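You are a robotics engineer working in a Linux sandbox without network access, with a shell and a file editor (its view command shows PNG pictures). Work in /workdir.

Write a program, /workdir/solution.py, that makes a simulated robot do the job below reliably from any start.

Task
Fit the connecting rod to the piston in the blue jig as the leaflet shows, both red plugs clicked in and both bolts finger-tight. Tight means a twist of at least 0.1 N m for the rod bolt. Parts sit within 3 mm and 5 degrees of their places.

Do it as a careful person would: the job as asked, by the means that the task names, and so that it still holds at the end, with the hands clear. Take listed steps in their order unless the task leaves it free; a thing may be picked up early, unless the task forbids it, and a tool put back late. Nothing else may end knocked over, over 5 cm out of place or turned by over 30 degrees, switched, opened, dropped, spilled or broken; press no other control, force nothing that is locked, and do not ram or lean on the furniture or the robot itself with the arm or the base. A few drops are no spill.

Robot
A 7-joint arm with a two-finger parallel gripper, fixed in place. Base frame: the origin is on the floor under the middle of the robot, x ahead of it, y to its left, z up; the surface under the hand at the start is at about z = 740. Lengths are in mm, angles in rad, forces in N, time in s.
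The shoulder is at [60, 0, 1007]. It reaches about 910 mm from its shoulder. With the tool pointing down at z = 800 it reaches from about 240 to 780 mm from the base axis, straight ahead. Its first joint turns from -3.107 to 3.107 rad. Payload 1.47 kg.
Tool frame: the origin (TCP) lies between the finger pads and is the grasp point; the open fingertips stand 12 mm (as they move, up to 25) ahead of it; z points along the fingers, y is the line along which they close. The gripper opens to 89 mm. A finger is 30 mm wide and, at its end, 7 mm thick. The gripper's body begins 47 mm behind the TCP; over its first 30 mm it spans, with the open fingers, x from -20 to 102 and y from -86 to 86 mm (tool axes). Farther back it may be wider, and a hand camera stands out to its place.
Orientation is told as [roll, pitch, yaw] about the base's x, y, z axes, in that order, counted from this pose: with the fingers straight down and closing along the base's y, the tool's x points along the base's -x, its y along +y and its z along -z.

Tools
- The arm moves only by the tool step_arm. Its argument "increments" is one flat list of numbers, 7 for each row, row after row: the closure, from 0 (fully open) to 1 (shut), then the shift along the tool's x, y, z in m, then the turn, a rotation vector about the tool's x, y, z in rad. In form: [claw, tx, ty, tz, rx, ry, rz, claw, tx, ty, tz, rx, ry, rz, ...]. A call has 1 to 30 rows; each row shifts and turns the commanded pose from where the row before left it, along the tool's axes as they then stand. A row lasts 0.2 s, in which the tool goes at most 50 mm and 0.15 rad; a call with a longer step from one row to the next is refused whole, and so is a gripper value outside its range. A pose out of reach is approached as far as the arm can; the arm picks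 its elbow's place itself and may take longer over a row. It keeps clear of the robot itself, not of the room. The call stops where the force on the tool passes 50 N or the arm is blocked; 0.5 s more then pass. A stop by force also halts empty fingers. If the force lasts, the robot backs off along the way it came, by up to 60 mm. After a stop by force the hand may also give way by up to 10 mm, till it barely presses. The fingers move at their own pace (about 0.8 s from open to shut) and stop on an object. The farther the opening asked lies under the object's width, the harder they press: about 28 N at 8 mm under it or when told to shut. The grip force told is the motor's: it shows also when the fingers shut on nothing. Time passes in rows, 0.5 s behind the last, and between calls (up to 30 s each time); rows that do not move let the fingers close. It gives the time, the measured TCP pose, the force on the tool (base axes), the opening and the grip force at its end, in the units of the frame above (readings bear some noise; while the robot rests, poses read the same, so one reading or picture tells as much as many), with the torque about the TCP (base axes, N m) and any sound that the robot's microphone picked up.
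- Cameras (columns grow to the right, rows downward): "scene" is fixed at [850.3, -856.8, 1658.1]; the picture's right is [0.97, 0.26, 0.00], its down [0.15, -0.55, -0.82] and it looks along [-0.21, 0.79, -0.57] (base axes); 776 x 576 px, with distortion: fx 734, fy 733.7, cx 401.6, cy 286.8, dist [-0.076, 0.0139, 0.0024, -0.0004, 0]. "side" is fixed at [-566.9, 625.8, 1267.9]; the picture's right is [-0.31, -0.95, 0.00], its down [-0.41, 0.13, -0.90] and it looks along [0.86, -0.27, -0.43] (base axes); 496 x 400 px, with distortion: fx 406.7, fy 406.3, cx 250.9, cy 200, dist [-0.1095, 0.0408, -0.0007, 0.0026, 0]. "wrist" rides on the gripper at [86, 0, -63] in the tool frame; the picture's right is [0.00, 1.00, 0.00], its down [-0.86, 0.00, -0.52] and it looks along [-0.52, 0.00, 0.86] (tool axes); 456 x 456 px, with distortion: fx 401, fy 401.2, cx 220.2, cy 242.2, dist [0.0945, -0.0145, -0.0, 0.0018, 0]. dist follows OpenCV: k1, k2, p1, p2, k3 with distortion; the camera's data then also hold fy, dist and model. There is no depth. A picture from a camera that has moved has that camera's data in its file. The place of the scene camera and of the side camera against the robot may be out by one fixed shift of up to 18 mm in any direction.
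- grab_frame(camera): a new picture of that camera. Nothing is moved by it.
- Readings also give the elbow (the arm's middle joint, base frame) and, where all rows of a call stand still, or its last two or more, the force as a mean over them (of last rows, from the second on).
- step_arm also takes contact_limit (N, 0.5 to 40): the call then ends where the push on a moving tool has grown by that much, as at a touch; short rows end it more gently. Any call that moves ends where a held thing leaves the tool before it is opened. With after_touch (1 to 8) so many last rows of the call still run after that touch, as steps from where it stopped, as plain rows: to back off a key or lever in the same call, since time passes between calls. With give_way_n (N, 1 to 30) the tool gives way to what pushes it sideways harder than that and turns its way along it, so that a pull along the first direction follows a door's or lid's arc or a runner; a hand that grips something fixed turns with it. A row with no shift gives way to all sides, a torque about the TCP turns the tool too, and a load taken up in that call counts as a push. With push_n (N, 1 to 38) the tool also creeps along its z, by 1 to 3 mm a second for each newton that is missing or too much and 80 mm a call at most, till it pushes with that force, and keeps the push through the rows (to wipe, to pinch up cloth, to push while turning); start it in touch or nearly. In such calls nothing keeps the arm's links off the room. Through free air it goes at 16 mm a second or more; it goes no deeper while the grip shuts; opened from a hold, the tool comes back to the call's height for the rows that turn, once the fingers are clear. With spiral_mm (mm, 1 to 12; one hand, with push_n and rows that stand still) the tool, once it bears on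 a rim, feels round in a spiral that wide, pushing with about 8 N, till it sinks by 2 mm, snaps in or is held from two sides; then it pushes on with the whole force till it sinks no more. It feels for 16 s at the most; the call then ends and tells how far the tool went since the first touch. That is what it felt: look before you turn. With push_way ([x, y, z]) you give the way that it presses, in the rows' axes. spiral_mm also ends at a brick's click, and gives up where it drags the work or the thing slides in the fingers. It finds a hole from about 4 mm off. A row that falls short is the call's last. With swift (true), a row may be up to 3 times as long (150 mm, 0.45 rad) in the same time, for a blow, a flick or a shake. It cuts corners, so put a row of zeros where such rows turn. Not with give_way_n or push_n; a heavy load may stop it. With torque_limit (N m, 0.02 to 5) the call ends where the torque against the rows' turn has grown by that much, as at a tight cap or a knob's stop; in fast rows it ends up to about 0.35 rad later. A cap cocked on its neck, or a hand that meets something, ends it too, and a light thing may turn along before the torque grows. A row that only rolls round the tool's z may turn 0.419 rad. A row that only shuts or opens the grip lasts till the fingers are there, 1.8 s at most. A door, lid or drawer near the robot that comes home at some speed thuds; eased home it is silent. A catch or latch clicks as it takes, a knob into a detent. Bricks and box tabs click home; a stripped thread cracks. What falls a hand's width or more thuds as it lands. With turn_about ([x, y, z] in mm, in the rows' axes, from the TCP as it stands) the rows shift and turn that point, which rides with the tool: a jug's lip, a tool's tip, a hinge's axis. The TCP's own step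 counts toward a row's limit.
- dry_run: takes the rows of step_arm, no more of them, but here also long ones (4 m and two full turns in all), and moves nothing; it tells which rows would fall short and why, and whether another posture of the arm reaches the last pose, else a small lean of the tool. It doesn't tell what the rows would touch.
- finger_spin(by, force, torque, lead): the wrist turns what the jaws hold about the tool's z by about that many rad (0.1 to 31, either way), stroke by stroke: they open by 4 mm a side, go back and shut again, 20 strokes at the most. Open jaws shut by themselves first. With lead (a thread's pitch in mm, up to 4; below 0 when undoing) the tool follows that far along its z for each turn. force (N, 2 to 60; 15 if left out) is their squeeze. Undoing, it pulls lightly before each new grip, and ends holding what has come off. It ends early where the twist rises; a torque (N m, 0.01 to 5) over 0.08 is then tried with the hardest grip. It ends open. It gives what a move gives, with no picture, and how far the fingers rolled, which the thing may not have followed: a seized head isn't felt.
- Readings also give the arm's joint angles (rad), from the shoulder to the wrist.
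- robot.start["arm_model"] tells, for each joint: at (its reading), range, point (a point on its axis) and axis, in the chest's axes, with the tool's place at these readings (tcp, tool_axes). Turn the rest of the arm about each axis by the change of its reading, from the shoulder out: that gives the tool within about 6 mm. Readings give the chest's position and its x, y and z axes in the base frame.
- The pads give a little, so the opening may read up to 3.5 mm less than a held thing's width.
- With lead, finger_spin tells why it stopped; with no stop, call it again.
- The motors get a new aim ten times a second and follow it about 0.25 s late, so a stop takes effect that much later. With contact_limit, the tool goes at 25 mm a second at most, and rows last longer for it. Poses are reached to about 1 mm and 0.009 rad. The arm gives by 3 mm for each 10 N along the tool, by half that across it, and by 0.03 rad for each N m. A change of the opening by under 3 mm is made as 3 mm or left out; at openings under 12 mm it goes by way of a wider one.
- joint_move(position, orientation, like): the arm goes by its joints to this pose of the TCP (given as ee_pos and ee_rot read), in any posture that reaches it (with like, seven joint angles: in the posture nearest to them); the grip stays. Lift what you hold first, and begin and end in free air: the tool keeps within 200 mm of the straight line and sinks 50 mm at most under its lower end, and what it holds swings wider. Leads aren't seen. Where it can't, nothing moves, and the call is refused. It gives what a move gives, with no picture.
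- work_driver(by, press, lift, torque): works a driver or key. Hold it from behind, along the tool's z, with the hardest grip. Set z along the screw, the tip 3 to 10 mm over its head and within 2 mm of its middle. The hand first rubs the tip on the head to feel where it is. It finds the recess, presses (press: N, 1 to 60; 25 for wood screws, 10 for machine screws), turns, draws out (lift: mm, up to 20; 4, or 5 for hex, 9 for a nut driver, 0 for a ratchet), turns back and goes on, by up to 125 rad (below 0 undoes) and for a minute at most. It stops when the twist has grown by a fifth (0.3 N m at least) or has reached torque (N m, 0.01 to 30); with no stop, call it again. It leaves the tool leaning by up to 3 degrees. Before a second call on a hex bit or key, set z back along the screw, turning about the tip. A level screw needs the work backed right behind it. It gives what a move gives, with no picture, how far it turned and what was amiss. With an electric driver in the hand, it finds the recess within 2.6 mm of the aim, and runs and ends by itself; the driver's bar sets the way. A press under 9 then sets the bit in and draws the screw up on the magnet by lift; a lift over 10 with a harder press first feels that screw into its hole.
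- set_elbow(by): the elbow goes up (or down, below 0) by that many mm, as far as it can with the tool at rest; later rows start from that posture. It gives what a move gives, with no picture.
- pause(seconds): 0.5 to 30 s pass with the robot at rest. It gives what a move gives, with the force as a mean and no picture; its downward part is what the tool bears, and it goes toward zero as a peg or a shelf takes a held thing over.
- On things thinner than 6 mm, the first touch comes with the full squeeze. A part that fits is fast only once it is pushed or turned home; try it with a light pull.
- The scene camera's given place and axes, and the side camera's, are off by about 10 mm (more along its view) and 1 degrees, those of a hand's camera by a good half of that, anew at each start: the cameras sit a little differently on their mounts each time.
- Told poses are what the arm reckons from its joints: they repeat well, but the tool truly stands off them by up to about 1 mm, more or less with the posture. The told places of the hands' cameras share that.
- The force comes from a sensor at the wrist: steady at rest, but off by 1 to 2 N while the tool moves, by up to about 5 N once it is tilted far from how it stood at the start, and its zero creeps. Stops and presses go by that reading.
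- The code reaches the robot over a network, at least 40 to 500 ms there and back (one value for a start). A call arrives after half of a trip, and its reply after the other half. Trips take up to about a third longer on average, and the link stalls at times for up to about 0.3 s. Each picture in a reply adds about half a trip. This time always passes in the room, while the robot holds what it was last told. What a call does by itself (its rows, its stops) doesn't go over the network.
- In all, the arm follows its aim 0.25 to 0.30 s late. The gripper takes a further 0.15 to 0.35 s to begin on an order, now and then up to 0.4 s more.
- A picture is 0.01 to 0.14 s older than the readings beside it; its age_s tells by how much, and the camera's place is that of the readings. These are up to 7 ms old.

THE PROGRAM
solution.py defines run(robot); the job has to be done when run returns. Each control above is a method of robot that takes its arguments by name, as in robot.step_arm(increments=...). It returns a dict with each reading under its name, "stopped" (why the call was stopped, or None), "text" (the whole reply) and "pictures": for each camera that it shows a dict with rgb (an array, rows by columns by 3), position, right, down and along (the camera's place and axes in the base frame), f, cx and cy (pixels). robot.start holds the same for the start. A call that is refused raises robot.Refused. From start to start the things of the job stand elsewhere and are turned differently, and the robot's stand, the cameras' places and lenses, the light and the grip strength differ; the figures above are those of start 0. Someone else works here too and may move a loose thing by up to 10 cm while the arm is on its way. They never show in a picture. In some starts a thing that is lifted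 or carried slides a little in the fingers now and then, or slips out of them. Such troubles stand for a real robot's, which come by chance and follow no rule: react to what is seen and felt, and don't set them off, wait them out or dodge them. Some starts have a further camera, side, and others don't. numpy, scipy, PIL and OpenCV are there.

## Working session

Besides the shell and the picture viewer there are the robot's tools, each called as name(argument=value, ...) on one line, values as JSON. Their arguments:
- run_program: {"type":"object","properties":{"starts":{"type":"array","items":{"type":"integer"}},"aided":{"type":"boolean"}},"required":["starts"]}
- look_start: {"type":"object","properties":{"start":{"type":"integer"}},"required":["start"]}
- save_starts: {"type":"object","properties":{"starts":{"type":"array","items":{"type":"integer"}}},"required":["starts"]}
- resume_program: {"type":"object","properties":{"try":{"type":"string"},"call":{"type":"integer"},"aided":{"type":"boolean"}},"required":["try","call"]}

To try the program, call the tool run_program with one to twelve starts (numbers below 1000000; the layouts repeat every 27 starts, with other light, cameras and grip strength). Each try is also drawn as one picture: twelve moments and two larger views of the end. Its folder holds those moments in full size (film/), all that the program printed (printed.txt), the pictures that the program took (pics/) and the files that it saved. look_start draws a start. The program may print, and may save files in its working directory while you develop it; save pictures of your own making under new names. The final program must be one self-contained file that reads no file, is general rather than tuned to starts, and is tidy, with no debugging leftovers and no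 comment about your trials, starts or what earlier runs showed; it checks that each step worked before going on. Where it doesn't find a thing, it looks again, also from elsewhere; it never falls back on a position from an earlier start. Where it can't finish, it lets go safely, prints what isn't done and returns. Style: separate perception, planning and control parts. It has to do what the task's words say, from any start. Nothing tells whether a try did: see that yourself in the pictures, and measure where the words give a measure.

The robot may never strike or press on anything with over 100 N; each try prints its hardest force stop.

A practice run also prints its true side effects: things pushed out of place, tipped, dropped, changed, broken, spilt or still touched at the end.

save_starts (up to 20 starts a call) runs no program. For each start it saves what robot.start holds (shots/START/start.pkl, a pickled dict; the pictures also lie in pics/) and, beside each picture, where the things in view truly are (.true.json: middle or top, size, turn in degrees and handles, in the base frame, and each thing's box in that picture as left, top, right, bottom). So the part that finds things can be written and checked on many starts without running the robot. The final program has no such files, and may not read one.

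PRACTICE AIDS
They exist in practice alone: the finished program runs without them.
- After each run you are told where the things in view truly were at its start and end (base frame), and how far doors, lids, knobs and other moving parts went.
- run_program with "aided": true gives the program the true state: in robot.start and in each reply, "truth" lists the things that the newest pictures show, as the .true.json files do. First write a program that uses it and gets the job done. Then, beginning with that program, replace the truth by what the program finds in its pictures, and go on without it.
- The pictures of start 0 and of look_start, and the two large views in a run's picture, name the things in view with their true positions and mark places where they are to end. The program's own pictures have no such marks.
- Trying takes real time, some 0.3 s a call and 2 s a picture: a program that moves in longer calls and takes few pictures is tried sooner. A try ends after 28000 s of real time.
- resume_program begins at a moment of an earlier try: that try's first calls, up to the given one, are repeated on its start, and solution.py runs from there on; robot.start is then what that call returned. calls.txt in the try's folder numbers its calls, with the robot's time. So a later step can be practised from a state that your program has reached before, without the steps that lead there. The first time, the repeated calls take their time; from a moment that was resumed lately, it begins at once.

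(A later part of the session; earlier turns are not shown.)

View /workdir/v/sc0.png

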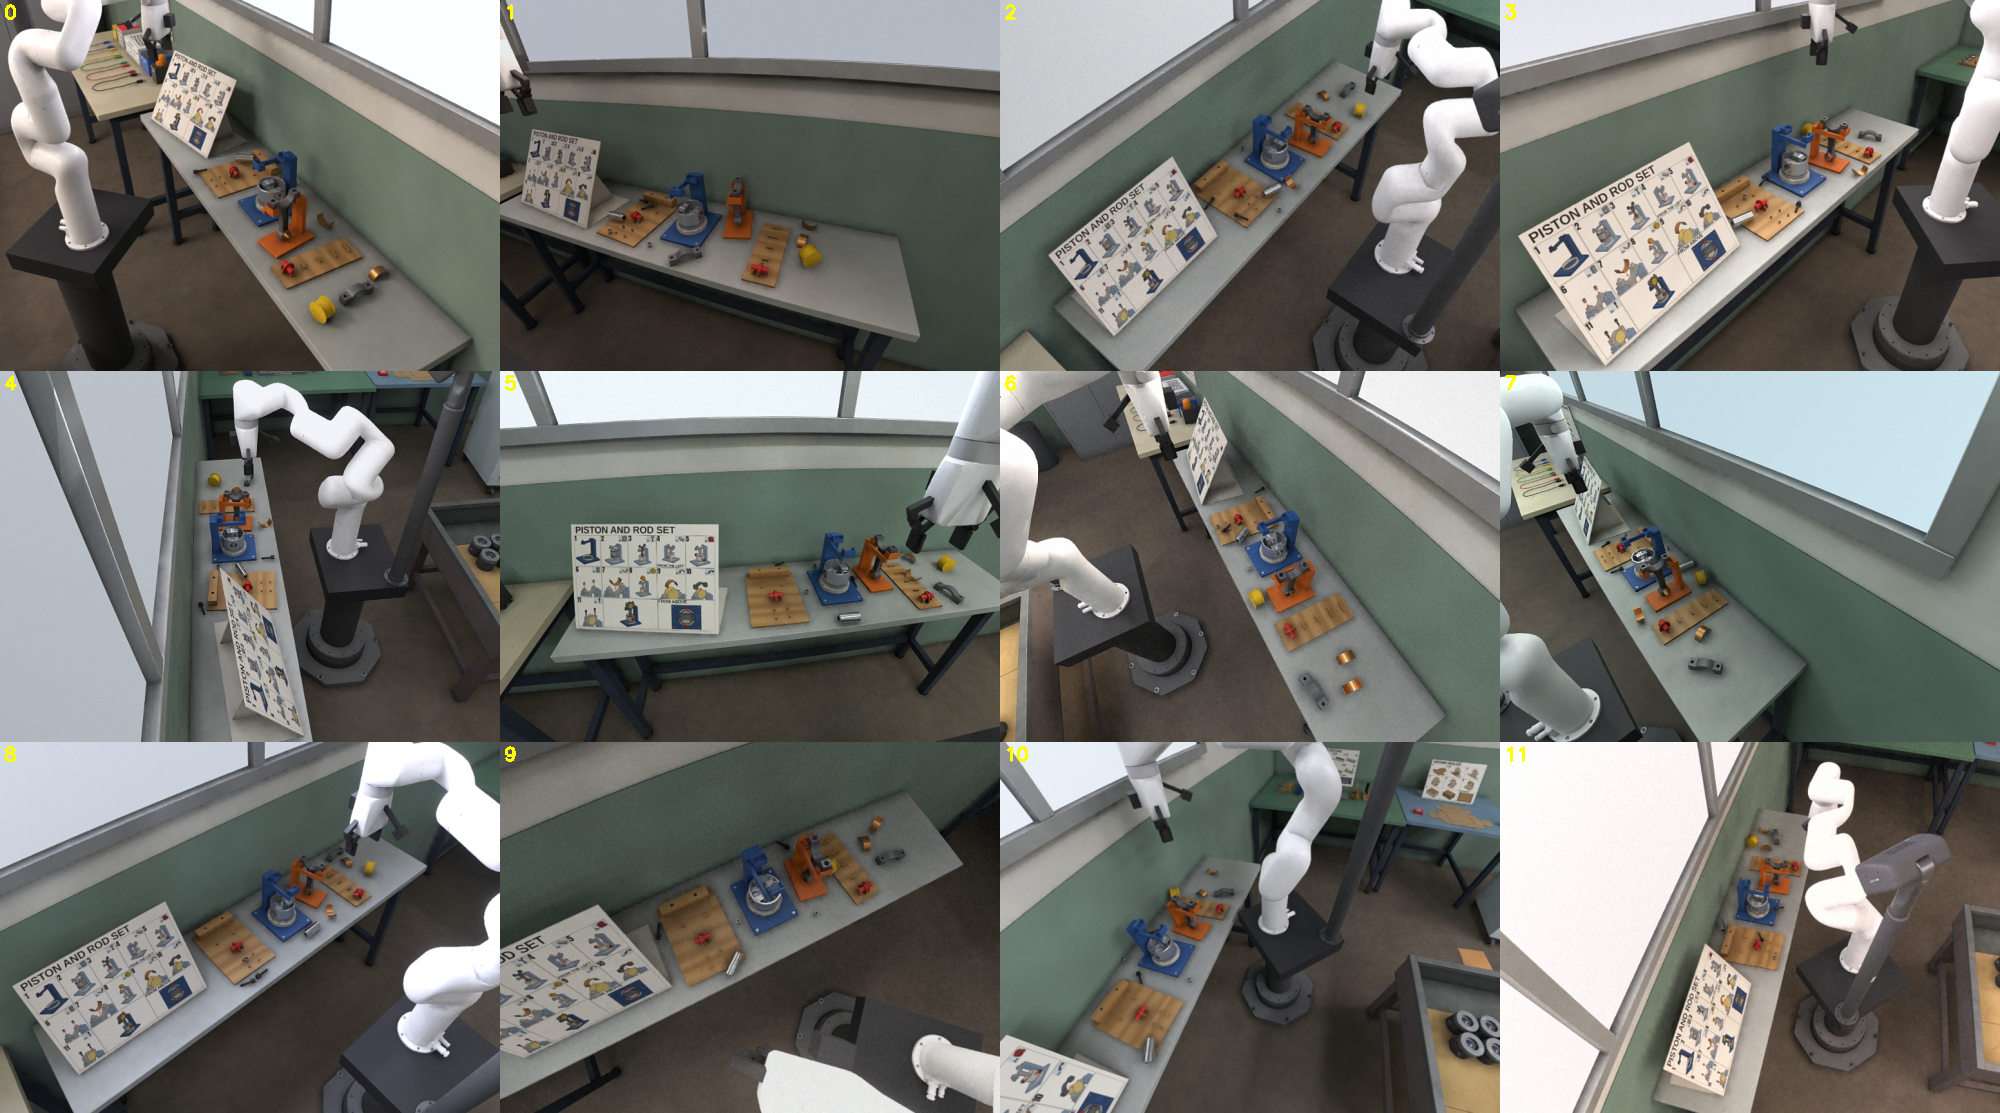

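```bash
cd /workdir; python3 - <<'E'
import json,glob,pickle,os
import numpy as np
for i in range(27):
    d=pickle.load(open(f'/workdir/shots/{i}/start.pkl','rb'))
    p=d['pictures']
    print(i,d['ee_pos'],d['ee_rot'],[ (c,p[c]['rgb'].shape[:2],p[c]['f']) for c in ('scene','side','wrist') if c in p], p['scene']['position'], p['wrist']['dist'], p['wrist']['model'],d['chest position'])
for i in range(27):
    f=f'shots/{i}/pics/000_scene.true.json'
    if not os.path.exists(f): continue
    t=json.load(open(f))['things']
    print('---',i)
    for x in t: print('  ',x['name'],x['centre'],x['size'],x['yaw'],x['tilt'],x['foot_top_z'])
E
```

```text
0 [147.9, 436.2, 1157.2] [0.0, 0.0, 0.002] [('scene', (576, 776), 734.0), ('side', (400, 496), 406.7), ('wrist', (456, 456), 401.0)] [ 850.3 -856.8 1658.1] [ 0.0945 -0.0145 -0.      0.0018  0.    ] radial [-0.0, -0.1, 1007.0]
1 [470.8, 253.2, 1158.7] [0.002, 0.0, 0.002] [('scene', (576, 776), 377.6), ('side', (400, 496), 409.3), ('wrist', (456, 456), 401.0)] [  77.2 -491.6 1284. ] [ 0.0945 -0.0145 -0.      0.0018  0.    ] radial [0.1, 0.1, 1007.0]
2 [357.6, -300.4, 1074.2] [0.0, 0.0, 0.0] [('scene', (576, 776), 734.0), ('side', (400, 496), 409.9), ('wrist', (456, 456), 401.0)] [ -79.   868.9 1976.7] [ 0.0945 -0.0145 -0.      0.0018  0.    ] radial [-0.1, 0.0, 1007.1]
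3 [426.3, -278.7, 1125.6] [0.0, 0.0, 0.0] [('scene', (576, 776), 577.1), ('side', (400, 496), 476.7), ('wrist', (456, 456), 401.0)] [ 664.   841.2 1446.1] [ 0.0945 -0.0145 -0.      0.0018  0.    ] radial [0.1, -0.1, 1007.2]
4 [417.0, -94.8, 1094.2] [0.0, -0.002, -0.001] [('scene', (576, 776), 627.6), ('side', (400, 496), 395.5), ('wrist', (456, 456), 401.0)] [ 473.5 1105.3 1864.6] [ 0.0945 -0.0145 -0.      0.0018  0.    ] radial [-0.2, -0.1, 1007.2]
5 [371.3, 125.0, 1076.0] [0.0, 0.0, 0.0] [('scene', (576, 776), 370.7), ('side', (400, 496), 476.7), ('wrist', (456, 456), 401.0)] [  77.2  495.8 1282.5] [ 0.0945 -0.0145 -0.      0.0018  0.    ] radial [-0.0, -0.1, 1007.1]
6 [416.1, 102.6, 1134.7] [0.0, 0.002, 0.0] [('scene', (576, 776), 352.6), ('side', (400, 496), 378.8), ('wrist', (456, 456), 401.0)] [ 408.2 -483.9 1433.2] [ 0.0945 -0.0145 -0.      0.0018  0.    ] radial [-0.1, -0.1, 1007.1]
7 [333.6, 417.2, 1128.6] [0.002, -0.002, 0.002] [('scene', (576, 776), 412.5), ('side', (400, 496), 476.7), ('wrist', (456, 456), 401.0)] [ 237.6 -481.6 1439.7] [ 0.0945 -0.0145 -0.      0.0018  0.    ] radial [-0.1, -0.0, 1006.9]
8 [439.8, -69.3, 1150.5] [0.005, 0.0, 0.003] [('scene', (576, 776), 589.4), ('side', (400, 496), 433.3), ('wrist', (456, 456), 401.0)] [-8.0000e-01  6.4640e+02  1.7449e+03] [ 0.0945 -0.0145 -0.      0.0018  0.    ] radial [-0.3, -0.1, 1007.1]
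9 [7.8, 424.6, 1074.0] [0.0, 0.0, 0.0] [('scene', (576, 776), 385.5), ('side', (400, 496), 410.9), ('wrist', (456, 456), 401.0)] [  58.6  502.7 1429.1] [ 0.0945 -0.0145 -0.      0.0018  0.    ] radial [-0.1, 0.1, 1006.8]
10 [343.5, -184.0, 1137.6] [0.0, 0.0, -0.002] [('scene', (576, 776), 343.0), ('side', (400, 496), 476.7), ('wrist', (456, 456), 401.0)] [ 389.6  481.2 1435.7] [ 0.0945 -0.0145 -0.      0.0018  0.    ] radial [0.0, 0.0, 1007.0]
11 [450.5, -54.9, 1096.5] [0.0, 0.0, 0.0] [('scene', (576, 776), 591.1), ('side', (400, 496), 476.7), ('wrist', (456, 456), 401.0)] [-352.4  686.1 2112.4] [ 0.0945 -0.0145 -0.      0.0018  0.    ] radial [0.3, 0.1, 1006.9]
12 [165.4, 358.4, 1132.9] [-0.002, 0.0, 0.003] [('scene', (576, 776), 734.0), ('side', (400, 496), 404.3), ('wrist', (456, 456), 401.0)] [-794.3  513.3 1830.5] [ 0.0945 -0.0145 -0.      0.0018  0.    ] radial [-0.0, -0.0, 1007.0]
13 [361.6, 150.6, 1119.0] [0.0, 0.0, 0.0] [('scene', (576, 776), 673.8), ('side', (400, 496), 476.7), ('wrist', (456, 456), 401.0)] [-553.7  365.  1625. ] [ 0.0945 -0.0145 -0.      0.0018  0.    ] radial [0.1, 0.1, 1007.0]
14 [373.9, 183.2, 1143.9] [0.0, 0.0, 0.0] [('scene', (576, 776), 601.0), ('side', (400, 496), 476.7), ('wrist', (456, 456), 401.0)] [ 545.1 -469.1 1596.4] [ 0.0945 -0.0145 -0.      0.0018  0.    ] radial [-0.0, -0.1, 1007.1]
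15 [307.9, -398.5, 1105.0] [0.0, -0.002, 0.0] [('scene', (576, 776), 399.5), ('side', (400, 496), 445.6), ('wrist', (456, 456), 401.0)] [  74.4 -491.1 1280.4] [ 0.0945 -0.0145 -0.      0.0018  0.    ] radial [0.1, -0.1, 1007.2]
16 [433.0, -65.8, 1139.6] [0.0, 0.0, 0.002] [('scene', (576, 776), 452.1), ('side', (400, 496), 476.7), ('wrist', (456, 456), 401.0)] [  70.1 -479.8 1292.6] [ 0.0945 -0.0145 -0.      0.0018  0.    ] radial [0.1, 0.0, 1007.3]
17 [343.1, -183.1, 1152.2] [0.0, -0.002, -0.002] [('scene', (576, 776), 454.6), ('side', (400, 496), 476.7), ('wrist', (456, 456), 401.0)] [ 234.3  479.7 1439. ] [ 0.0945 -0.0145 -0.      0.0018  0.    ] radial [-0.1, 0.1, 1007.0]
18 [438.8, 185.7, 1135.2] [0.0, -0.002, -0.002] [('scene', (576, 776), 734.0), ('side', (400, 496), 476.7), ('wrist', (456, 456), 401.0)] [-993.6  751.1 1826.7] [ 0.0945 -0.0145 -0.      0.0018  0.    ] radial [-0.0, -0.1, 1007.0]
19 [383.2, 40.7, 1062.5] [0.002, 0.0, 0.0] [('scene', (576, 776), 668.6), ('side', (400, 496), 463.5), ('wrist', (456, 456), 401.0)] [-172.9  409.1 1538. ] [ 0.0945 -0.0145 -0.      0.0018  0.    ] radial [-0.2, 0.1, 1007.1]
20 [233.6, 305.2, 1118.1] [0.0, 0.0, 0.0] [('scene', (576, 776), 366.4), ('side', (400, 496), 476.7), ('wrist', (456, 456), 401.0)] [ 228.4  499.1 1428.9] [ 0.0945 -0.0145 -0.      0.0018  0.    ] radial [-0.0, 0.0, 1007.1]
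21 [296.9, -342.9, 1115.6] [-0.002, -0.002, -0.002] [('scene', (576, 776), 734.0), ('side', (400, 496), 376.0), ('wrist', (456, 456), 401.0)] [ 499.5 1049.2 2208.2] [ 0.0945 -0.0145 -0.      0.0018  0.    ] radial [0.0, 0.1, 1006.9]
22 [314.9, 248.1, 1148.4] [0.0, 0.0, 0.0] [('scene', (576, 776), 581.3), ('side', (400, 496), 476.7), ('wrist', (456, 456), 401.0)] [ 816.4 -307.  2098.1] [ 0.0945 -0.0145 -0.      0.0018  0.    ] radial [0.1, -0.1, 1007.2]
23 [286.2, -338.6, 1155.0] [0.0, 0.0, 0.0] [('scene', (576, 776), 674.5), ('side', (400, 496), 476.7), ('wrist', (456, 456), 401.0)] [ 439.4  518.7 1688.6] [ 0.0945 -0.0145 -0.      0.0018  0.    ] radial [0.2, 0.1, 1007.0]
24 [432.1, 181.2, 1146.0] [0.0, -0.002, -0.002] [('scene', (576, 776), 499.9), ('side', (400, 496), 406.2), ('wrist', (456, 456), 401.0)] [-103.5  669.8 1693.8] [ 0.0945 -0.0145 -0.      0.0018  0.    ] radial [0.0, -0.0, 1006.9]
25 [473.9, 246.4, 1096.4] [0.0, 0.0, 0.0] [('scene', (576, 776), 302.4), ('side', (400, 496), 476.7), ('wrist', (456, 456), 401.0)] [  61.4  495.3 1430.3] [ 0.0945 -0.0145 -0.      0.0018  0.    ] radial [0.0, -0.2, 1007.0]
26 [361.7, 393.3, 1096.6] [-0.002, 0.0, 0.002] [('scene', (576, 776), 596.3), ('side', (400, 496), 476.7), ('wrist', (456, 456), 401.0)] [-743.1  593.  1543.5] [ 0.0945 -0.0145 -0.      0.0018  0.    ] radial [-0.1, 0.1, 1007.0]
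--- 0
   connecting rod [624.0, 129.0, 831.0] [24.0, 91.0, 154.0] -37.0 0 [754.0, 908.0]
   rod bearing cap [850.0, -18.0, 757.0] [24.0, 91.0, 34.0] -44.0 0 [740.0, 774.0]
   bare piston [549.0, 280.0, 790.0] [86.0, 86.0, 76.0] -45.0 0 [752.0, 828.0]
   gudgeon pin [391.0, 497.0, 762.0] [64.0, 27.0, 27.0] 11.0 56 [743.0, 780.0]
   bearing shell [726.0, 236.0, 753.0] [24.0, 53.0, 26.0] 52.0 0 [740.0, 766.0]
   bearing shell [899.0, 68.0, 753.0] [24.0, 53.0, 26.0] -49.0 180 [740.0, 766.0]
   yellow transit core [778.0, -103.0, 768.0] [32.0, 56.0, 56.0] -125.0 0 [740.0, 796.0]
   dowel sleeve [595.0, 412.0, 748.0] [12.0, 11.0, 16.0] -42.0 0 [740.0, 756.0]
   dowel sleeve [535.0, 406.0, 748.0] [12.0, 11.0, 16.0] -166.0 0 [740.0, 756.0]
   red pin plug [385.0, 402.0, 767.0] [32.0, 32.0, 46.0] 128.0 90 [751.0, 783.0]
   red pin plug [666.0, 12.0, 767.0] [32.0, 32.0, 46.0] 127.0 90 [751.0, 783.0]
   rod bolt [506.0, 530.0, 746.0] [17.0, 17.0, 49.0] -64.0 83 [734.0, 759.0]
   rod bolt [261.0, 396.0, 752.0] [17.0, 17.0, 49.0] 126.0 90 [741.0, 762.0]
   rod leaflet [129.0, 685.0, 873.0] [420.0, 193.0, 265.0] -34.0 0 [740.0, 1005.0]
--- 1
   connecting rod [687.0, -236.0, 831.0] [24.0, 91.0, 154.0] -75.0 0 [754.0, 908.0]
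   rod bearing cap [507.0, -143.0, 757.0] [24.0, 91.0, 34.0] -137.0 0 [740.0, 774.0]
   bare piston [636.0, -90.0, 790.0] [86.0, 86.0, 76.0] -90.0 0 [752.0, 828.0]
   gudgeon pin [584.0, 182.0, 761.0] [64.0, 27.0, 27.0] -88.0 0 [748.0, 775.0]
   bearing shell [753.0, -464.0, 753.0] [24.0, 53.0, 26.0] 173.0 0 [740.0, 766.0]
   bearing shell [678.0, -453.0, 753.0] [24.0, 53.0, 26.0] -98.0 180 [740.0, 766.0]
   yellow transit core [604.0, -482.0, 768.0] [32.0, 56.0, 56.0] 36.0 0 [740.0, 796.0]
   dowel sleeve [515.0, -11.0, 748.0] [12.0, 11.0, 16.0] -128.0 0 [740.0, 756.0]
   dowel sleeve [516.0, 146.0, 756.0] [12.0, 11.0, 16.0] -11.0 0 [748.0, 764.0]
   red pin plug [600.0, 108.0, 767.0] [32.0, 32.0, 46.0] 79.0 90 [751.0, 783.0]
   red pin plug [520.0, -362.0, 767.0] [32.0, 32.0, 46.0] 84.0 90 [751.0, 783.0]
   rod bolt [700.0, 167.0, 755.0] [17.0, 17.0, 49.0] 76.0 83 [743.0, 766.0]
   rod bolt [671.0, 121.0, 755.0] [17.0, 17.0, 49.0] 138.0 83 [743.0, 766.0]
   rod leaflet [623.0, 454.0, 873.0] [420.0, 193.0, 265.0] -95.0 0 [740.0, 1005.0]
--- 3
   connecting rod [352.0, -282.0, 831.0] [24.0, 91.0, 154.0] -128.0 0 [754.0, 908.0]
   rod bearing cap [147.0, -461.0, 757.0] [24.0, 91.0, 34.0] -114.0 0 [740.0, 774.0]
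   bare piston [492.0, -195.0, 790.0] [86.0, 86.0, 76.0] -135.0 0 [752.0, 828.0]
   gudgeon pin [671.0, 26.0, 761.0] [64.0, 27.0, 27.0] 30.0 0 [748.0, 775.0]
   bearing shell [264.0, -209.0, 753.0] [24.0, 53.0, 26.0] -66.0 0 [740.0, 766.0]
   bearing shell [259.0, -514.0, 753.0] [24.0, 53.0, 26.0] -140.0 180 [740.0, 766.0]
   yellow transit core [389.0, -488.0, 768.0] [32.0, 56.0, 56.0] -58.0 0 [740.0, 796.0]
   dowel sleeve [660.0, -81.0, 756.0] [12.0, 11.0, 16.0] -179.0 0 [748.0, 764.0]
   dowel sleeve [784.0, -29.0, 748.0] [12.0, 11.0, 16.0] 9.0 0 [740.0, 756.0]
   red pin plug [614.0, -31.0, 767.0] [32.0, 32.0, 46.0] 38.0 90 [751.0, 783.0]
   red pin plug [201.0, -314.0, 767.0] [32.0, 32.0, 46.0] 37.0 90 [751.0, 783.0]
   rod bolt [506.0, -28.0, 752.0] [17.0, 17.0, 49.0] 158.0 90 [741.0, 762.0]
   rod bolt [595.0, -176.0, 752.0] [17.0, 17.0, 49.0] 45.0 67 [735.0, 769.0]
   orange rod stand [360.0, -289.0, 816.0] [90.0, 140.0, 153.0] -128.0 0 [740.0, 893.0]
   narrow parts board [261.0, -382.0, 753.0] [90.0, 240.0, 26.0] -136.0 0 [740.0, 766.0]
--- 4
   connecting rod [461.0, -188.0, 831.0] [24.0, 91.0, 154.0] -99.0 0 [754.0, 908.0]
   rod bearing cap [390.0, -494.0, 757.0] [24.0, 91.0, 34.0] -19.0 0 [740.0, 774.0]
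   bare piston [486.0, -40.0, 790.0] [86.0, 86.0, 76.0] -90.0 0 [752.0, 828.0]
   gudgeon pin [463.0, 96.0, 761.0] [64.0, 27.0, 27.0] 112.0 0 [748.0, 775.0]
   bearing shell [348.0, -166.0, 753.0] [24.0, 53.0, 26.0] -69.0 0 [740.0, 766.0]
   bearing shell [453.0, -405.0, 753.0] [24.0, 53.0, 26.0] -68.0 180 [740.0, 766.0]
   yellow transit core [552.0, -481.0, 768.0] [32.0, 56.0, 56.0] 63.0 0 [740.0, 796.0]
   dowel sleeve [549.0, 57.0, 748.0] [12.0, 11.0, 16.0] -148.0 0 [740.0, 756.0]
   dowel sleeve [528.0, 104.0, 756.0] [12.0, 11.0, 16.0] 123.0 0 [748.0, 764.0]
   red pin plug [447.0, 174.0, 767.0] [32.0, 32.0, 46.0] 79.0 90 [751.0, 783.0]
   red pin plug [411.0, -304.0, 767.0] [32.0, 32.0, 46.0] 81.0 90 [751.0, 783.0]
   rod bolt [609.0, 244.0, 747.0] [17.0, 17.0, 49.0] 50.0 83 [734.0, 759.0]
   rod bolt [358.0, 25.0, 747.0] [17.0, 17.0, 49.0] -61.0 83 [734.0, 759.0]
   orange rod stand [471.0, -189.0, 816.0] [90.0, 140.0, 153.0] -99.0 0 [740.0, 893.0]
   narrow parts board [501.0, -310.0, 753.0] [90.0, 240.0, 26.0] -92.0 0 [740.0, 766.0]
   wide parts board [467.0, 175.0, 759.0] [170.0, 240.0, 38.0] -94.0 0 [740.0, 778.0]
--- 5
   connecting rod [644.0, 5.0, 831.0] [24.0, 91.0, 154.0] -87.0 0 [754.0, 908.0]
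   rod bearing cap [536.0, -220.0, 757.0] [24.0, 91.0, 34.0] 106.0 0 [740.0, 774.0]
   bare piston [636.0, 160.0, 790.0] [86.0, 86.0, 76.0] -90.0 0 [752.0, 828.0]
   gudgeon pin [485.0, 173.0, 753.0] [64.0, 27.0, 27.0] 89.0 0 [740.0, 767.0]
   bearing shell [625.0, -140.0, 761.0] [24.0, 53.0, 26.0] 102.0 0 [748.0, 774.0]
   bearing shell [746.0, -214.0, 753.0] [24.0, 53.0, 26.0] -61.0 180 [740.0, 766.0]
   yellow transit core [671.0, -323.0, 768.0] [32.0, 56.0, 56.0] -1.0 0 [740.0, 796.0]
   dowel sleeve [612.0, 263.0, 748.0] [12.0, 11.0, 16.0] 4.0 0 [740.0, 756.0]
   dowel sleeve [746.0, 190.0, 748.0] [12.0, 11.0, 16.0] 147.0 0 [740.0, 756.0]
   red pin plug [593.0, 372.0, 767.0] [32.0, 32.0, 46.0] 82.0 90 [751.0, 783.0]
   red pin plug [519.0, -111.0, 767.0] [32.0, 32.0, 46.0] 85.0 90 [751.0, 783.0]
   rod bolt [782.0, 318.0, 747.0] [17.0, 17.0, 49.0] -130.0 83 [732.0, 761.0]
   rod bolt [642.0, 80.0, 747.0] [17.0, 17.0, 49.0] -128.0 83 [734.0, 759.0]
   orange rod stand [654.0, 6.0, 816.0] [90.0, 140.0, 153.0] -87.0 0 [740.0, 893.0]
--- 6
   connecting rod [599.0, -253.0, 831.0] [24.0, 91.0, 154.0] -92.0 0 [754.0, 908.0]
   rod bearing cap [513.0, -527.0, 757.0] [24.0, 91.0, 34.0] -172.0 0 [740.0, 774.0]
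   bare piston [636.0, -90.0, 790.0] [86.0, 86.0, 76.0] -90.0 0 [752.0, 828.0]
   gudgeon pin [565.0, 30.0, 761.0] [64.0, 27.0, 27.0] -147.0 0 [748.0, 775.0]
   bearing shell [608.0, -568.0, 753.0] [24.0, 53.0, 26.0] -95.0 0 [740.0, 766.0]
   bearing shell [647.0, -501.0, 753.0] [24.0, 53.0, 26.0] -96.0 180 [740.0, 766.0]
   yellow transit core [497.0, -225.0, 768.0] [32.0, 56.0, 56.0] 3.0 0 [740.0, 796.0]
   dowel sleeve [528.0, -109.0, 746.0] [12.0, 11.0, 16.0] 80.0 90 [738.0, 753.0]
   dowel sleeve [499.0, 115.0, 756.0] [12.0, 11.0, 16.0] 81.0 0 [748.0, 764.0]
   red pin plug [586.0, 107.0, 767.0] [32.0, 32.0, 46.0] 80.0 90 [751.0, 783.0]
   red pin plug [539.0, -363.0, 767.0] [32.0, 32.0, 46.0] 81.0 90 [751.0, 783.0]
   rod bolt [748.0, 237.0, 747.0] [17.0, 17.0, 49.0] 100.0 83 [732.0, 761.0]
   rod bolt [531.0, 96.0, 755.0] [17.0, 17.0, 49.0] 36.0 83 [743.0, 766.0]
   wide parts board [606.0, 109.0, 759.0] [170.0, 240.0, 38.0] -93.0 0 [740.0, 778.0]
--- 8
   connecting rod [656.0, -143.0, 831.0] [24.0, 91.0, 154.0] -75.0 0 [754.0, 908.0]
   rod bearing cap [747.0, -390.0, 757.0] [24.0, 91.0, 34.0] 6.0 0 [740.0, 774.0]
   bare piston [636.0, 10.0, 790.0] [86.0, 86.0, 76.0] -90.0 0 [752.0, 828.0]
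   gudgeon pin [523.0, -27.0, 754.0] [64.0, 27.0, 27.0] 93.0 35 [735.0, 772.0]
   bearing shell [537.0, -138.0, 753.0] [24.0, 53.0, 26.0] 59.0 0 [740.0, 766.0]
   bearing shell [686.0, -391.0, 753.0] [24.0, 53.0, 26.0] -105.0 180 [740.0, 766.0]
   yellow transit core [592.0, -420.0, 768.0] [32.0, 56.0, 56.0] 26.0 0 [740.0, 796.0]
   dowel sleeve [568.0, 224.0, 756.0] [12.0, 11.0, 16.0] -66.0 0 [748.0, 764.0]
   dowel sleeve [761.0, -44.0, 748.0] [12.0, 11.0, 16.0] 99.0 0 [740.0, 756.0]
   red pin plug [624.0, 220.0, 767.0] [32.0, 32.0, 46.0] 83.0 90 [751.0, 783.0]
   red pin plug [529.0, -276.0, 767.0] [32.0, 32.0, 46.0] 83.0 90 [751.0, 783.0]
   rod bolt [503.0, 273.0, 747.0] [17.0, 17.0, 49.0] 130.0 83 [734.0, 759.0]
   rod bolt [501.0, 216.0, 747.0] [17.0, 17.0, 49.0] 175.0 83 [732.0, 761.0]
   orange rod stand [666.0, -140.0, 816.0] [90.0, 140.0, 153.0] -75.0 0 [740.0, 893.0]
--- 9
   connecting rod [440.0, 461.0, 831.0] [24.0, 91.0, 154.0] -53.0 0 [754.0, 908.0]
   rod bearing cap [604.0, 227.0, 757.0] [24.0, 91.0, 34.0] 35.0 0 [740.0, 774.0]
   bare piston [337.0, 563.0, 790.0] [86.0, 86.0, 76.0] -45.0 0 [752.0, 828.0]
   gudgeon pin [135.0, 583.0, 761.0] [64.0, 27.0, 27.0] -6.0 0 [748.0, 775.0]
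   bearing shell [705.0, 295.0, 753.0] [24.0, 53.0, 26.0] -107.0 0 [740.0, 766.0]
   bearing shell [628.0, 318.0, 753.0] [24.0, 53.0, 26.0] -61.0 180 [740.0, 766.0]
   yellow transit core [493.0, 412.0, 771.0] [32.0, 56.0, 56.0] 150.0 37 [729.0, 812.0]
   dowel sleeve [251.0, 612.0, 748.0] [12.0, 11.0, 16.0] -52.0 0 [740.0, 756.0]
   dowel sleeve [345.0, 408.0, 748.0] [12.0, 11.0, 16.0] 89.0 0 [740.0, 756.0]
   red pin plug [173.0, 684.0, 767.0] [32.0, 32.0, 46.0] 128.0 90 [751.0, 783.0]
   red pin plug [463.0, 294.0, 767.0] [32.0, 32.0, 46.0] 133.0 90 [751.0, 783.0]
   rod bolt [155.0, 816.0, 747.0] [17.0, 17.0, 49.0] 118.0 83 [732.0, 761.0]
   rod bolt [534.0, 564.0, 746.0] [17.0, 17.0, 49.0] 130.0 83 [734.0, 759.0]
--- 11
   connecting rod [552.0, 68.0, 831.0] [24.0, 91.0, 154.0] -44.0 0 [754.0, 908.0]
   rod bearing cap [811.0, -97.0, 757.0] [24.0, 91.0, 34.0] 64.0 0 [740.0, 774.0]
   bare piston [478.0, 209.0, 790.0] [86.0, 86.0, 76.0] -45.0 0 [752.0, 828.0]
   gudgeon pin [490.0, 384.0, 753.0] [64.0, 27.0, 27.0] 164.0 0 [740.0, 767.0]
   bearing shell [879.0, -69.0, 753.0] [24.0, 53.0, 26.0] 132.0 0 [740.0, 766.0]
   bearing shell [769.0, -13.0, 753.0] [24.0, 53.0, 26.0] -31.0 180 [740.0, 766.0]
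   yellow transit core [834.0, 29.0, 768.0] [32.0, 56.0, 56.0] -58.0 0 [740.0, 796.0]
   dowel sleeve [232.0, 279.0, 756.0] [12.0, 11.0, 16.0] 126.0 0 [748.0, 764.0]
   red pin plug [316.0, 309.0, 767.0] [32.0, 32.0, 46.0] 130.0 90 [751.0, 783.0]
   red pin plug [588.0, -62.0, 767.0] [32.0, 32.0, 46.0] 131.0 90 [751.0, 783.0]
   rod bolt [432.0, 127.0, 754.0] [17.0, 17.0, 49.0] -151.0 63 [732.0, 775.0]
   rod bolt [348.0, 275.0, 755.0] [17.0, 17.0, 49.0] -11.0 83 [743.0, 766.0]
   orange rod stand [559.0, 75.0, 816.0] [90.0, 140.0, 153.0] -44.0 0 [740.0, 893.0]
   narrow parts board [650.0, 4.0, 753.0] [90.0, 240.0, 26.0] -42.0 0 [740.0, 766.0]
--- 13
   connecting rod [535.0, 335.0, 831.0] [24.0, 91.0, 154.0] -40.0 0 [754.0, 908.0]
   rod bearing cap [709.0, 68.0, 757.0] [24.0, 91.0, 34.0] -72.0 0 [740.0, 774.0]
   bare piston [407.0, 421.0, 790.0] [86.0, 86.0, 76.0] -45.0 0 [752.0, 828.0]
   gudgeon pin [457.0, 543.0, 753.0] [64.0, 27.0, 27.0] -136.0 0 [740.0, 767.0]
   bearing shell [464.0, 205.0, 753.0] [24.0, 53.0, 26.0] 30.0 0 [740.0, 766.0]
   bearing shell [648.0, 112.0, 753.0] [24.0, 53.0, 26.0] -52.0 180 [740.0, 766.0]
   yellow transit core [393.0, 257.0, 768.0] [32.0, 56.0, 56.0] 137.0 0 [740.0, 796.0]
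   dowel sleeve [213.0, 449.0, 756.0] [12.0, 11.0, 16.0] 156.0 0 [748.0, 764.0]
   red pin plug [264.0, 546.0, 767.0] [32.0, 32.0, 46.0] 119.0 90 [751.0, 783.0]
   red pin plug [523.0, 137.0, 767.0] [32.0, 32.0, 46.0] 126.0 90 [751.0, 783.0]
   rod bolt [109.0, 492.0, 746.0] [17.0, 17.0, 49.0] -140.0 82 [734.0, 759.0]
   rod bolt [190.0, 590.0, 752.0] [17.0, 17.0, 49.0] 24.0 90 [741.0, 762.0]
   orange rod stand [542.0, 342.0, 816.0] [90.0, 140.0, 153.0] -40.0 0 [740.0, 893.0]
   narrow parts board [591.0, 196.0, 753.0] [90.0, 240.0, 26.0] -47.0 0 [740.0, 766.0]
--- 14
   connecting rod [545.0, 191.0, 831.0] [24.0, 91.0, 154.0] -48.0 0 [754.0, 908.0]
   rod bearing cap [720.0, 18.0, 757.0] [24.0, 91.0, 34.0] -161.0 0 [740.0, 774.0]
   bare piston [478.0, 351.0, 790.0] [86.0, 86.0, 76.0] -45.0 0 [752.0, 828.0]
   gudgeon pin [620.0, 299.0, 753.0] [64.0, 27.0, 27.0] 103.0 0 [740.0, 767.0]
   bearing shell [777.0, -49.0, 753.0] [24.0, 53.0, 26.0] 136.0 0 [740.0, 766.0]
   bearing shell [775.0, 88.0, 753.0] [24.0, 53.0, 26.0] -64.0 180 [740.0, 766.0]
   yellow transit core [692.0, 218.0, 776.0] [32.0, 56.0, 56.0] -136.0 17 [741.0, 811.0]
   dowel sleeve [493.0, 482.0, 748.0] [12.0, 11.0, 16.0] -36.0 0 [740.0, 756.0]
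   dowel sleeve [340.0, 326.0, 748.0] [12.0, 11.0, 16.0] 112.0 0 [740.0, 756.0]
   red pin plug [309.0, 479.0, 767.0] [32.0, 32.0, 46.0] 133.0 90 [751.0, 783.0]
   red pin plug [585.0, 75.0, 767.0] [32.0, 32.0, 46.0] 124.0 90 [751.0, 783.0]
   rod bolt [323.0, 369.0, 752.0] [17.0, 17.0, 49.0] 43.0 101 [736.0, 768.0]
   rod bolt [259.0, 369.0, 747.0] [17.0, 17.0, 49.0] -90.0 83 [734.0, 759.0]
   orange rod stand [552.0, 197.0, 816.0] [90.0, 140.0, 153.0] -48.0 0 [740.0, 893.0]
--- 15
   connecting rod [430.0, -229.0, 831.0] [24.0, 91.0, 154.0] -109.0 0 [754.0, 908.0]
   rod bearing cap [385.0, -530.0, 757.0] [24.0, 91.0, 34.0] -69.0 0 [740.0, 774.0]
   bare piston [486.0, -90.0, 790.0] [86.0, 86.0, 76.0] -90.0 0 [752.0, 828.0]
   gudgeon pin [440.0, -4.0, 754.0] [64.0, 27.0, 27.0] 3.0 152 [735.0, 772.0]
   bearing shell [594.0, -519.0, 753.0] [24.0, 53.0, 26.0] 177.0 0 [740.0, 766.0]
   bearing shell [541.0, -448.0, 753.0] [24.0, 53.0, 26.0] -100.0 180 [740.0, 766.0]
   yellow transit core [617.0, -410.0, 767.0] [32.0, 56.0, 56.0] 78.0 11 [735.0, 800.0]
   dowel sleeve [617.0, -87.0, 748.0] [12.0, 11.0, 16.0] -40.0 0 [740.0, 756.0]
   red pin plug [445.0, 111.0, 767.0] [32.0, 32.0, 46.0] 73.0 90 [751.0, 783.0]
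   red pin plug [386.0, -362.0, 767.0] [32.0, 32.0, 46.0] 83.0 90 [751.0, 783.0]
   rod bolt [552.0, 170.0, 755.0] [17.0, 17.0, 49.0] -54.0 83 [742.0, 767.0]
   rod bolt [390.0, 214.0, 751.0] [17.0, 17.0, 49.0] 99.0 70 [732.0, 771.0]
   orange rod stand [439.0, -232.0, 816.0] [90.0, 140.0, 153.0] -109.0 0 [740.0, 893.0]
   narrow parts board [476.0, -365.0, 753.0] [90.0, 240.0, 26.0] -90.0 0 [740.0, 766.0]
--- 18
   connecting rod [402.0, 508.0, 831.0] [24.0, 91.0, 154.0] -39.0 0 [754.0, 908.0]
   rod bearing cap [635.0, 239.0, 757.0] [24.0, 91.0, 34.0] -102.0 0 [740.0, 774.0]
   bare piston [266.0, 563.0, 790.0] [86.0, 86.0, 76.0] -45.0 0 [752.0, 828.0]
   gudgeon pin [159.0, 472.0, 753.0] [64.0, 27.0, 27.0] -12.0 0 [740.0, 767.0]
   bearing shell [476.0, 307.0, 756.0] [24.0, 53.0, 26.0] -26.0 21 [740.0, 773.0]
   bearing shell [563.0, 310.0, 753.0] [24.0, 53.0, 26.0] -27.0 180 [740.0, 766.0]
   yellow transit core [619.0, 385.0, 768.0] [32.0, 56.0, 56.0] 159.0 0 [740.0, 796.0]
   dowel sleeve [352.0, 638.0, 748.0] [12.0, 11.0, 16.0] 166.0 0 [740.0, 756.0]
   dowel sleeve [105.0, 807.0, 756.0] [12.0, 11.0, 16.0] -125.0 0 [748.0, 764.0]
   red pin plug [111.0, 703.0, 767.0] [32.0, 32.0, 46.0] 130.0 90 [751.0, 783.0]
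   red pin plug [391.0, 312.0, 767.0] [32.0, 32.0, 46.0] 128.0 90 [751.0, 783.0]
   rod bolt [35.0, 757.0, 751.0] [17.0, 17.0, 49.0] -125.0 70 [734.0, 769.0]
   rod bolt [84.0, 670.0, 755.0] [17.0, 17.0, 49.0] 26.0 83 [742.0, 767.0]
   narrow parts board [457.0, 373.0, 753.0] [90.0, 240.0, 26.0] -45.0 0 [740.0, 766.0]
--- 19
   connecting rod [510.0, -426.0, 831.0] [24.0, 91.0, 154.0] -81.0 0 [754.0, 908.0]
   rod bearing cap [366.0, -676.0, 757.0] [24.0, 91.0, 34.0] 158.0 0 [740.0, 774.0]
   bare piston [486.0, -290.0, 790.0] [86.0, 86.0, 76.0] -90.0 0 [752.0, 828.0]
   gudgeon pin [590.0, -260.0, 753.0] [64.0, 27.0, 27.0] 84.0 0 [740.0, 767.0]
   bearing shell [365.0, -364.0, 753.0] [24.0, 53.0, 26.0] -71.0 0 [740.0, 766.0]
   bearing shell [492.0, -690.0, 753.0] [24.0, 53.0, 26.0] -82.0 180 [740.0, 766.0]
   yellow transit core [612.0, -569.0, 756.0] [32.0, 56.0, 56.0] 122.0 90 [740.0, 772.0]
   dowel sleeve [637.0, -247.0, 748.0] [12.0, 11.0, 16.0] -155.0 0 [740.0, 756.0]
   dowel sleeve [496.0, -197.0, 746.0] [12.0, 11.0, 16.0] 2.0 90 [738.0, 754.0]
   red pin plug [455.0, -104.0, 767.0] [32.0, 32.0, 46.0] 95.0 90 [751.0, 783.0]
   red pin plug [375.0, -549.0, 767.0] [32.0, 32.0, 46.0] 81.0 90 [751.0, 783.0]
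   rod bolt [388.0, -166.0, 755.0] [17.0, 17.0, 49.0] -65.0 83 [742.0, 767.0]
   rod bolt [394.0, -261.0, 754.0] [17.0, 17.0, 49.0] 113.0 108 [735.0, 772.0]
   rod leaflet [533.0, 250.0, 873.0] [420.0, 193.0, 265.0] -90.0 0 [740.0, 1005.0]
   wide parts board [474.0, -97.0, 759.0] [170.0, 240.0, 38.0] -78.0 0 [740.0, 778.0]
--- 20
   connecting rod [367.0, 374.0, 831.0] [24.0, 91.0, 154.0] -54.0 0 [754.0, 908.0]
   rod bearing cap [645.0, 222.0, 757.0] [24.0, 91.0, 34.0] 31.0 0 [740.0, 774.0]
   bare piston [266.0, 492.0, 790.0] [86.0, 86.0, 76.0] -45.0 0 [752.0, 828.0]
   gudgeon pin [126.0, 518.0, 761.0] [64.0, 27.0, 27.0] 55.0 0 [748.0, 775.0]
   bearing shell [234.0, 334.0, 753.0] [24.0, 53.0, 26.0] -8.0 0 [740.0, 766.0]
   bearing shell [535.0, 169.0, 753.0] [24.0, 53.0, 26.0] -14.0 180 [740.0, 766.0]
   yellow transit core [512.0, 426.0, 768.0] [32.0, 56.0, 56.0] -171.0 0 [740.0, 796.0]
   dowel sleeve [141.0, 442.0, 748.0] [12.0, 11.0, 16.0] -27.0 0 [740.0, 756.0]
   dowel sleeve [353.0, 565.0, 748.0] [12.0, 11.0, 16.0] 164.0 0 [740.0, 756.0]
   red pin plug [129.0, 617.0, 767.0] [32.0, 32.0, 46.0] 131.0 90 [751.0, 783.0]
   red pin plug [381.0, 199.0, 767.0] [32.0, 32.0, 46.0] 126.0 90 [751.0, 783.0]
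   rod bolt [13.0, 512.0, 747.0] [17.0, 17.0, 49.0] -146.0 83 [732.0, 761.0]
   rod bolt [-9.0, 636.0, 747.0] [17.0, 17.0, 49.0] 137.0 83 [732.0, 761.0]
   orange rod stand [375.0, 380.0, 816.0] [90.0, 140.0, 153.0] -54.0 0 [740.0, 893.0]
   narrow parts board [449.0, 259.0, 753.0] [90.0, 240.0, 26.0] -47.0 0 [740.0, 766.0]
--- 22
   connecting rod [468.0, 140.0, 831.0] [24.0, 91.0, 154.0] -47.0 0 [754.0, 908.0]
   rod bearing cap [664.0, -96.0, 757.0] [24.0, 91.0, 34.0] -116.0 0 [740.0, 774.0]
   bare piston [407.0, 280.0, 790.0] [86.0, 86.0, 76.0] -45.0 0 [752.0, 828.0]
   gudgeon pin [426.0, 443.0, 753.0] [64.0, 27.0, 27.0] 94.0 0 [740.0, 767.0]
   bearing shell [443.0, 22.0, 753.0] [24.0, 53.0, 26.0] 43.0 0 [740.0, 766.0]
   bearing shell [720.0, 6.0, 753.0] [24.0, 53.0, 26.0] -74.0 180 [740.0, 766.0]
   yellow transit core [660.0, 183.0, 776.0] [32.0, 56.0, 56.0] 0.0 1 [747.0, 805.0]
   dowel sleeve [354.0, 523.0, 748.0] [12.0, 11.0, 16.0] -104.0 0 [740.0, 756.0]
   dowel sleeve [126.0, 364.0, 748.0] [12.0, 11.0, 16.0] 86.0 0 [740.0, 756.0]
   red pin plug [243.0, 402.0, 767.0] [32.0, 32.0, 46.0] 128.0 90 [751.0, 783.0]
   red pin plug [550.0, 16.0, 767.0] [32.0, 32.0, 46.0] 135.0 90 [751.0, 783.0]
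   rod bolt [245.0, 471.0, 755.0] [17.0, 17.0, 49.0] 72.0 83 [743.0, 766.0]
   rod bolt [303.0, 175.0, 747.0] [17.0, 17.0, 49.0] -4.0 83 [734.0, 759.0]
   orange rod stand [476.0, 146.0, 816.0] [90.0, 140.0, 153.0] -47.0 0 [740.0, 893.0]
   wide parts board [255.0, 418.0, 759.0] [170.0, 240.0, 38.0] -45.0 0 [740.0, 778.0]
--- 23
   connecting rod [296.0, -497.0, 831.0] [24.0, 91.0, 154.0] -122.0 0 [754.0, 908.0]
   rod bearing cap [149.0, -731.0, 757.0] [24.0, 91.0, 34.0] 37.0 0 [740.0, 774.0]
   bare piston [421.0, -407.0, 790.0] [86.0, 86.0, 76.0] -135.0 0 [752.0, 828.0]
   gudgeon pin [442.0, -240.0, 761.0] [64.0, 27.0, 27.0] -77.0 0 [748.0, 775.0]
   bearing shell [113.0, -764.0, 753.0] [24.0, 53.0, 26.0] -128.0 0 [740.0, 766.0]
   bearing shell [195.0, -704.0, 753.0] [24.0, 53.0, 26.0] -135.0 180 [740.0, 766.0]
   yellow transit core [408.0, -584.0, 768.0] [32.0, 56.0, 56.0] -132.0 0 [740.0, 796.0]
   dowel sleeve [558.0, -195.0, 756.0] [12.0, 11.0, 16.0] -92.0 0 [748.0, 764.0]
   dowel sleeve [622.0, -314.0, 756.0] [12.0, 11.0, 16.0] -115.0 0 [748.0, 764.0]
   red pin plug [543.0, -274.0, 767.0] [32.0, 32.0, 46.0] 41.0 90 [751.0, 783.0]
   red pin plug [156.0, -556.0, 767.0] [32.0, 32.0, 46.0] 39.0 90 [751.0, 783.0]
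   rod bolt [528.0, -393.0, 747.0] [17.0, 17.0, 49.0] -165.0 83 [734.0, 759.0]
   rod bolt [539.0, -347.0, 755.0] [17.0, 17.0, 49.0] 109.0 83 [742.0, 767.0]
   orange rod stand [305.0, -502.0, 816.0] [90.0, 140.0, 153.0] -122.0 0 [740.0, 893.0]
--- 24
   connecting rod [645.0, 33.0, 831.0] [24.0, 91.0, 154.0] -38.0 0 [754.0, 908.0]
   rod bearing cap [769.0, -184.0, 757.0] [24.0, 91.0, 34.0] -58.0 0 [740.0, 774.0]
   bare piston [549.0, 139.0, 790.0] [86.0, 86.0, 76.0] -45.0 0 [752.0, 828.0]
   gudgeon pin [602.0, 260.0, 753.0] [64.0, 27.0, 27.0] -91.0 0 [740.0, 767.0]
   bearing shell [842.0, -213.0, 753.0] [24.0, 53.0, 26.0] -145.0 0 [740.0, 766.0]
   bearing shell [915.0, -66.0, 753.0] [24.0, 53.0, 26.0] -36.0 180 [740.0, 766.0]
   yellow transit core [530.0, -8.0, 768.0] [32.0, 56.0, 56.0] -118.0 0 [740.0, 796.0]
   dowel sleeve [488.0, 226.0, 748.0] [12.0, 11.0, 16.0] -85.0 0 [740.0, 756.0]
   dowel sleeve [392.0, 70.0, 748.0] [12.0, 11.0, 16.0] 133.0 0 [740.0, 756.0]
   red pin plug [371.0, 261.0, 767.0] [32.0, 32.0, 46.0] 125.0 90 [751.0, 783.0]
   red pin plug [662.0, -148.0, 767.0] [32.0, 32.0, 46.0] 131.0 90 [751.0, 783.0]
   rod bolt [571.0, 324.0, 747.0] [17.0, 17.0, 49.0] 32.0 83 [734.0, 759.0]
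   rod bolt [537.0, 243.0, 747.0] [17.0, 17.0, 49.0] 125.0 83 [732.0, 761.0]
   wide parts board [384.0, 277.0, 759.0] [170.0, 240.0, 38.0] -48.0 0 [740.0, 778.0]
   orange rod stand [651.0, 41.0, 816.0] [90.0, 140.0, 153.0] -38.0 0 [740.0, 893.0]
--- 25
   connecting rod [361.0, 393.0, 831.0] [24.0, 91.0, 154.0] -43.0 0 [754.0, 908.0]
   rod bearing cap [682.0, 225.0, 757.0] [24.0, 91.0, 34.0] 80.0 0 [740.0, 774.0]
   bare piston [266.0, 492.0, 790.0] [86.0, 86.0, 76.0] -45.0 0 [752.0, 828.0]
   gudgeon pin [190.0, 396.0, 753.0] [64.0, 27.0, 27.0] -71.0 0 [740.0, 767.0]
   bearing shell [621.0, 189.0, 753.0] [24.0, 53.0, 26.0] 42.0 0 [740.0, 766.0]
   bearing shell [575.0, 267.0, 753.0] [24.0, 53.0, 26.0] -40.0 180 [740.0, 766.0]
   yellow transit core [515.0, 165.0, 768.0] [32.0, 56.0, 56.0] -100.0 0 [740.0, 796.0]
   dowel sleeve [67.0, 753.0, 748.0] [12.0, 11.0, 16.0] -138.0 0 [740.0, 756.0]
   dowel sleeve [399.0, 525.0, 748.0] [12.0, 11.0, 16.0] -14.0 0 [740.0, 756.0]
   red pin plug [135.0, 613.0, 767.0] [32.0, 32.0, 46.0] 122.0 90 [751.0, 783.0]
   red pin plug [404.0, 248.0, 767.0] [32.0, 32.0, 46.0] 130.0 90 [751.0, 783.0]
   rod bolt [348.0, 603.0, 747.0] [17.0, 17.0, 49.0] -68.0 83 [734.0, 759.0]
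   rod bolt [84.0, 659.0, 755.0] [17.0, 17.0, 49.0] -32.0 83 [742.0, 767.0]
   narrow parts board [467.0, 312.0, 753.0] [90.0, 240.0, 26.0] -43.0 0 [740.0, 766.0]
   orange rod stand [368.0, 400.0, 816.0] [90.0, 140.0, 153.0] -43.0 0 [740.0, 893.0]
--- 26
   connecting rod [372.0, 375.0, 831.0] [24.0, 91.0, 154.0] -47.0 0 [754.0, 908.0]
   rod bearing cap [523.0, 99.0, 757.0] [24.0, 91.0, 34.0] 162.0 0 [740.0, 774.0]
   bare piston [266.0, 492.0, 790.0] [86.0, 86.0, 76.0] -45.0 0 [752.0, 828.0]
   gudgeon pin [122.0, 430.0, 754.0] [64.0, 27.0, 27.0] 135.0 161 [737.0, 771.0]
   bearing shell [359.0, 583.0, 753.0] [24.0, 53.0, 26.0] -173.0 0 [740.0, 766.0]
   bearing shell [549.0, 217.0, 753.0] [24.0, 53.0, 26.0] -52.0 180 [740.0, 766.0]
   yellow transit core [467.0, 471.0, 768.0] [32.0, 56.0, 56.0] 52.0 0 [740.0, 796.0]
   dowel sleeve [121.0, 527.0, 756.0] [12.0, 11.0, 16.0] 16.0 0 [748.0, 764.0]
   dowel sleeve [99.0, 690.0, 756.0] [12.0, 11.0, 16.0] 102.0 0 [748.0, 764.0]
   red pin plug [120.0, 632.0, 767.0] [32.0, 32.0, 46.0] 130.0 90 [751.0, 783.0]
   red pin plug [391.0, 225.0, 767.0] [32.0, 32.0, 46.0] 124.0 90 [751.0, 783.0]
   rod bolt [329.0, 628.0, 747.0] [17.0, 17.0, 49.0] 36.0 83 [734.0, 759.0]
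   rod bolt [49.0, 571.0, 755.0] [17.0, 17.0, 49.0] 107.0 83 [743.0, 766.0]
   orange rod stand [379.0, 382.0, 816.0] [90.0, 140.0, 153.0] -47.0 0 [740.0, 893.0]
   narrow parts board [461.0, 281.0, 753.0] [90.0, 240.0, 26.0] -49.0 0 [740.0, 766.0]
```

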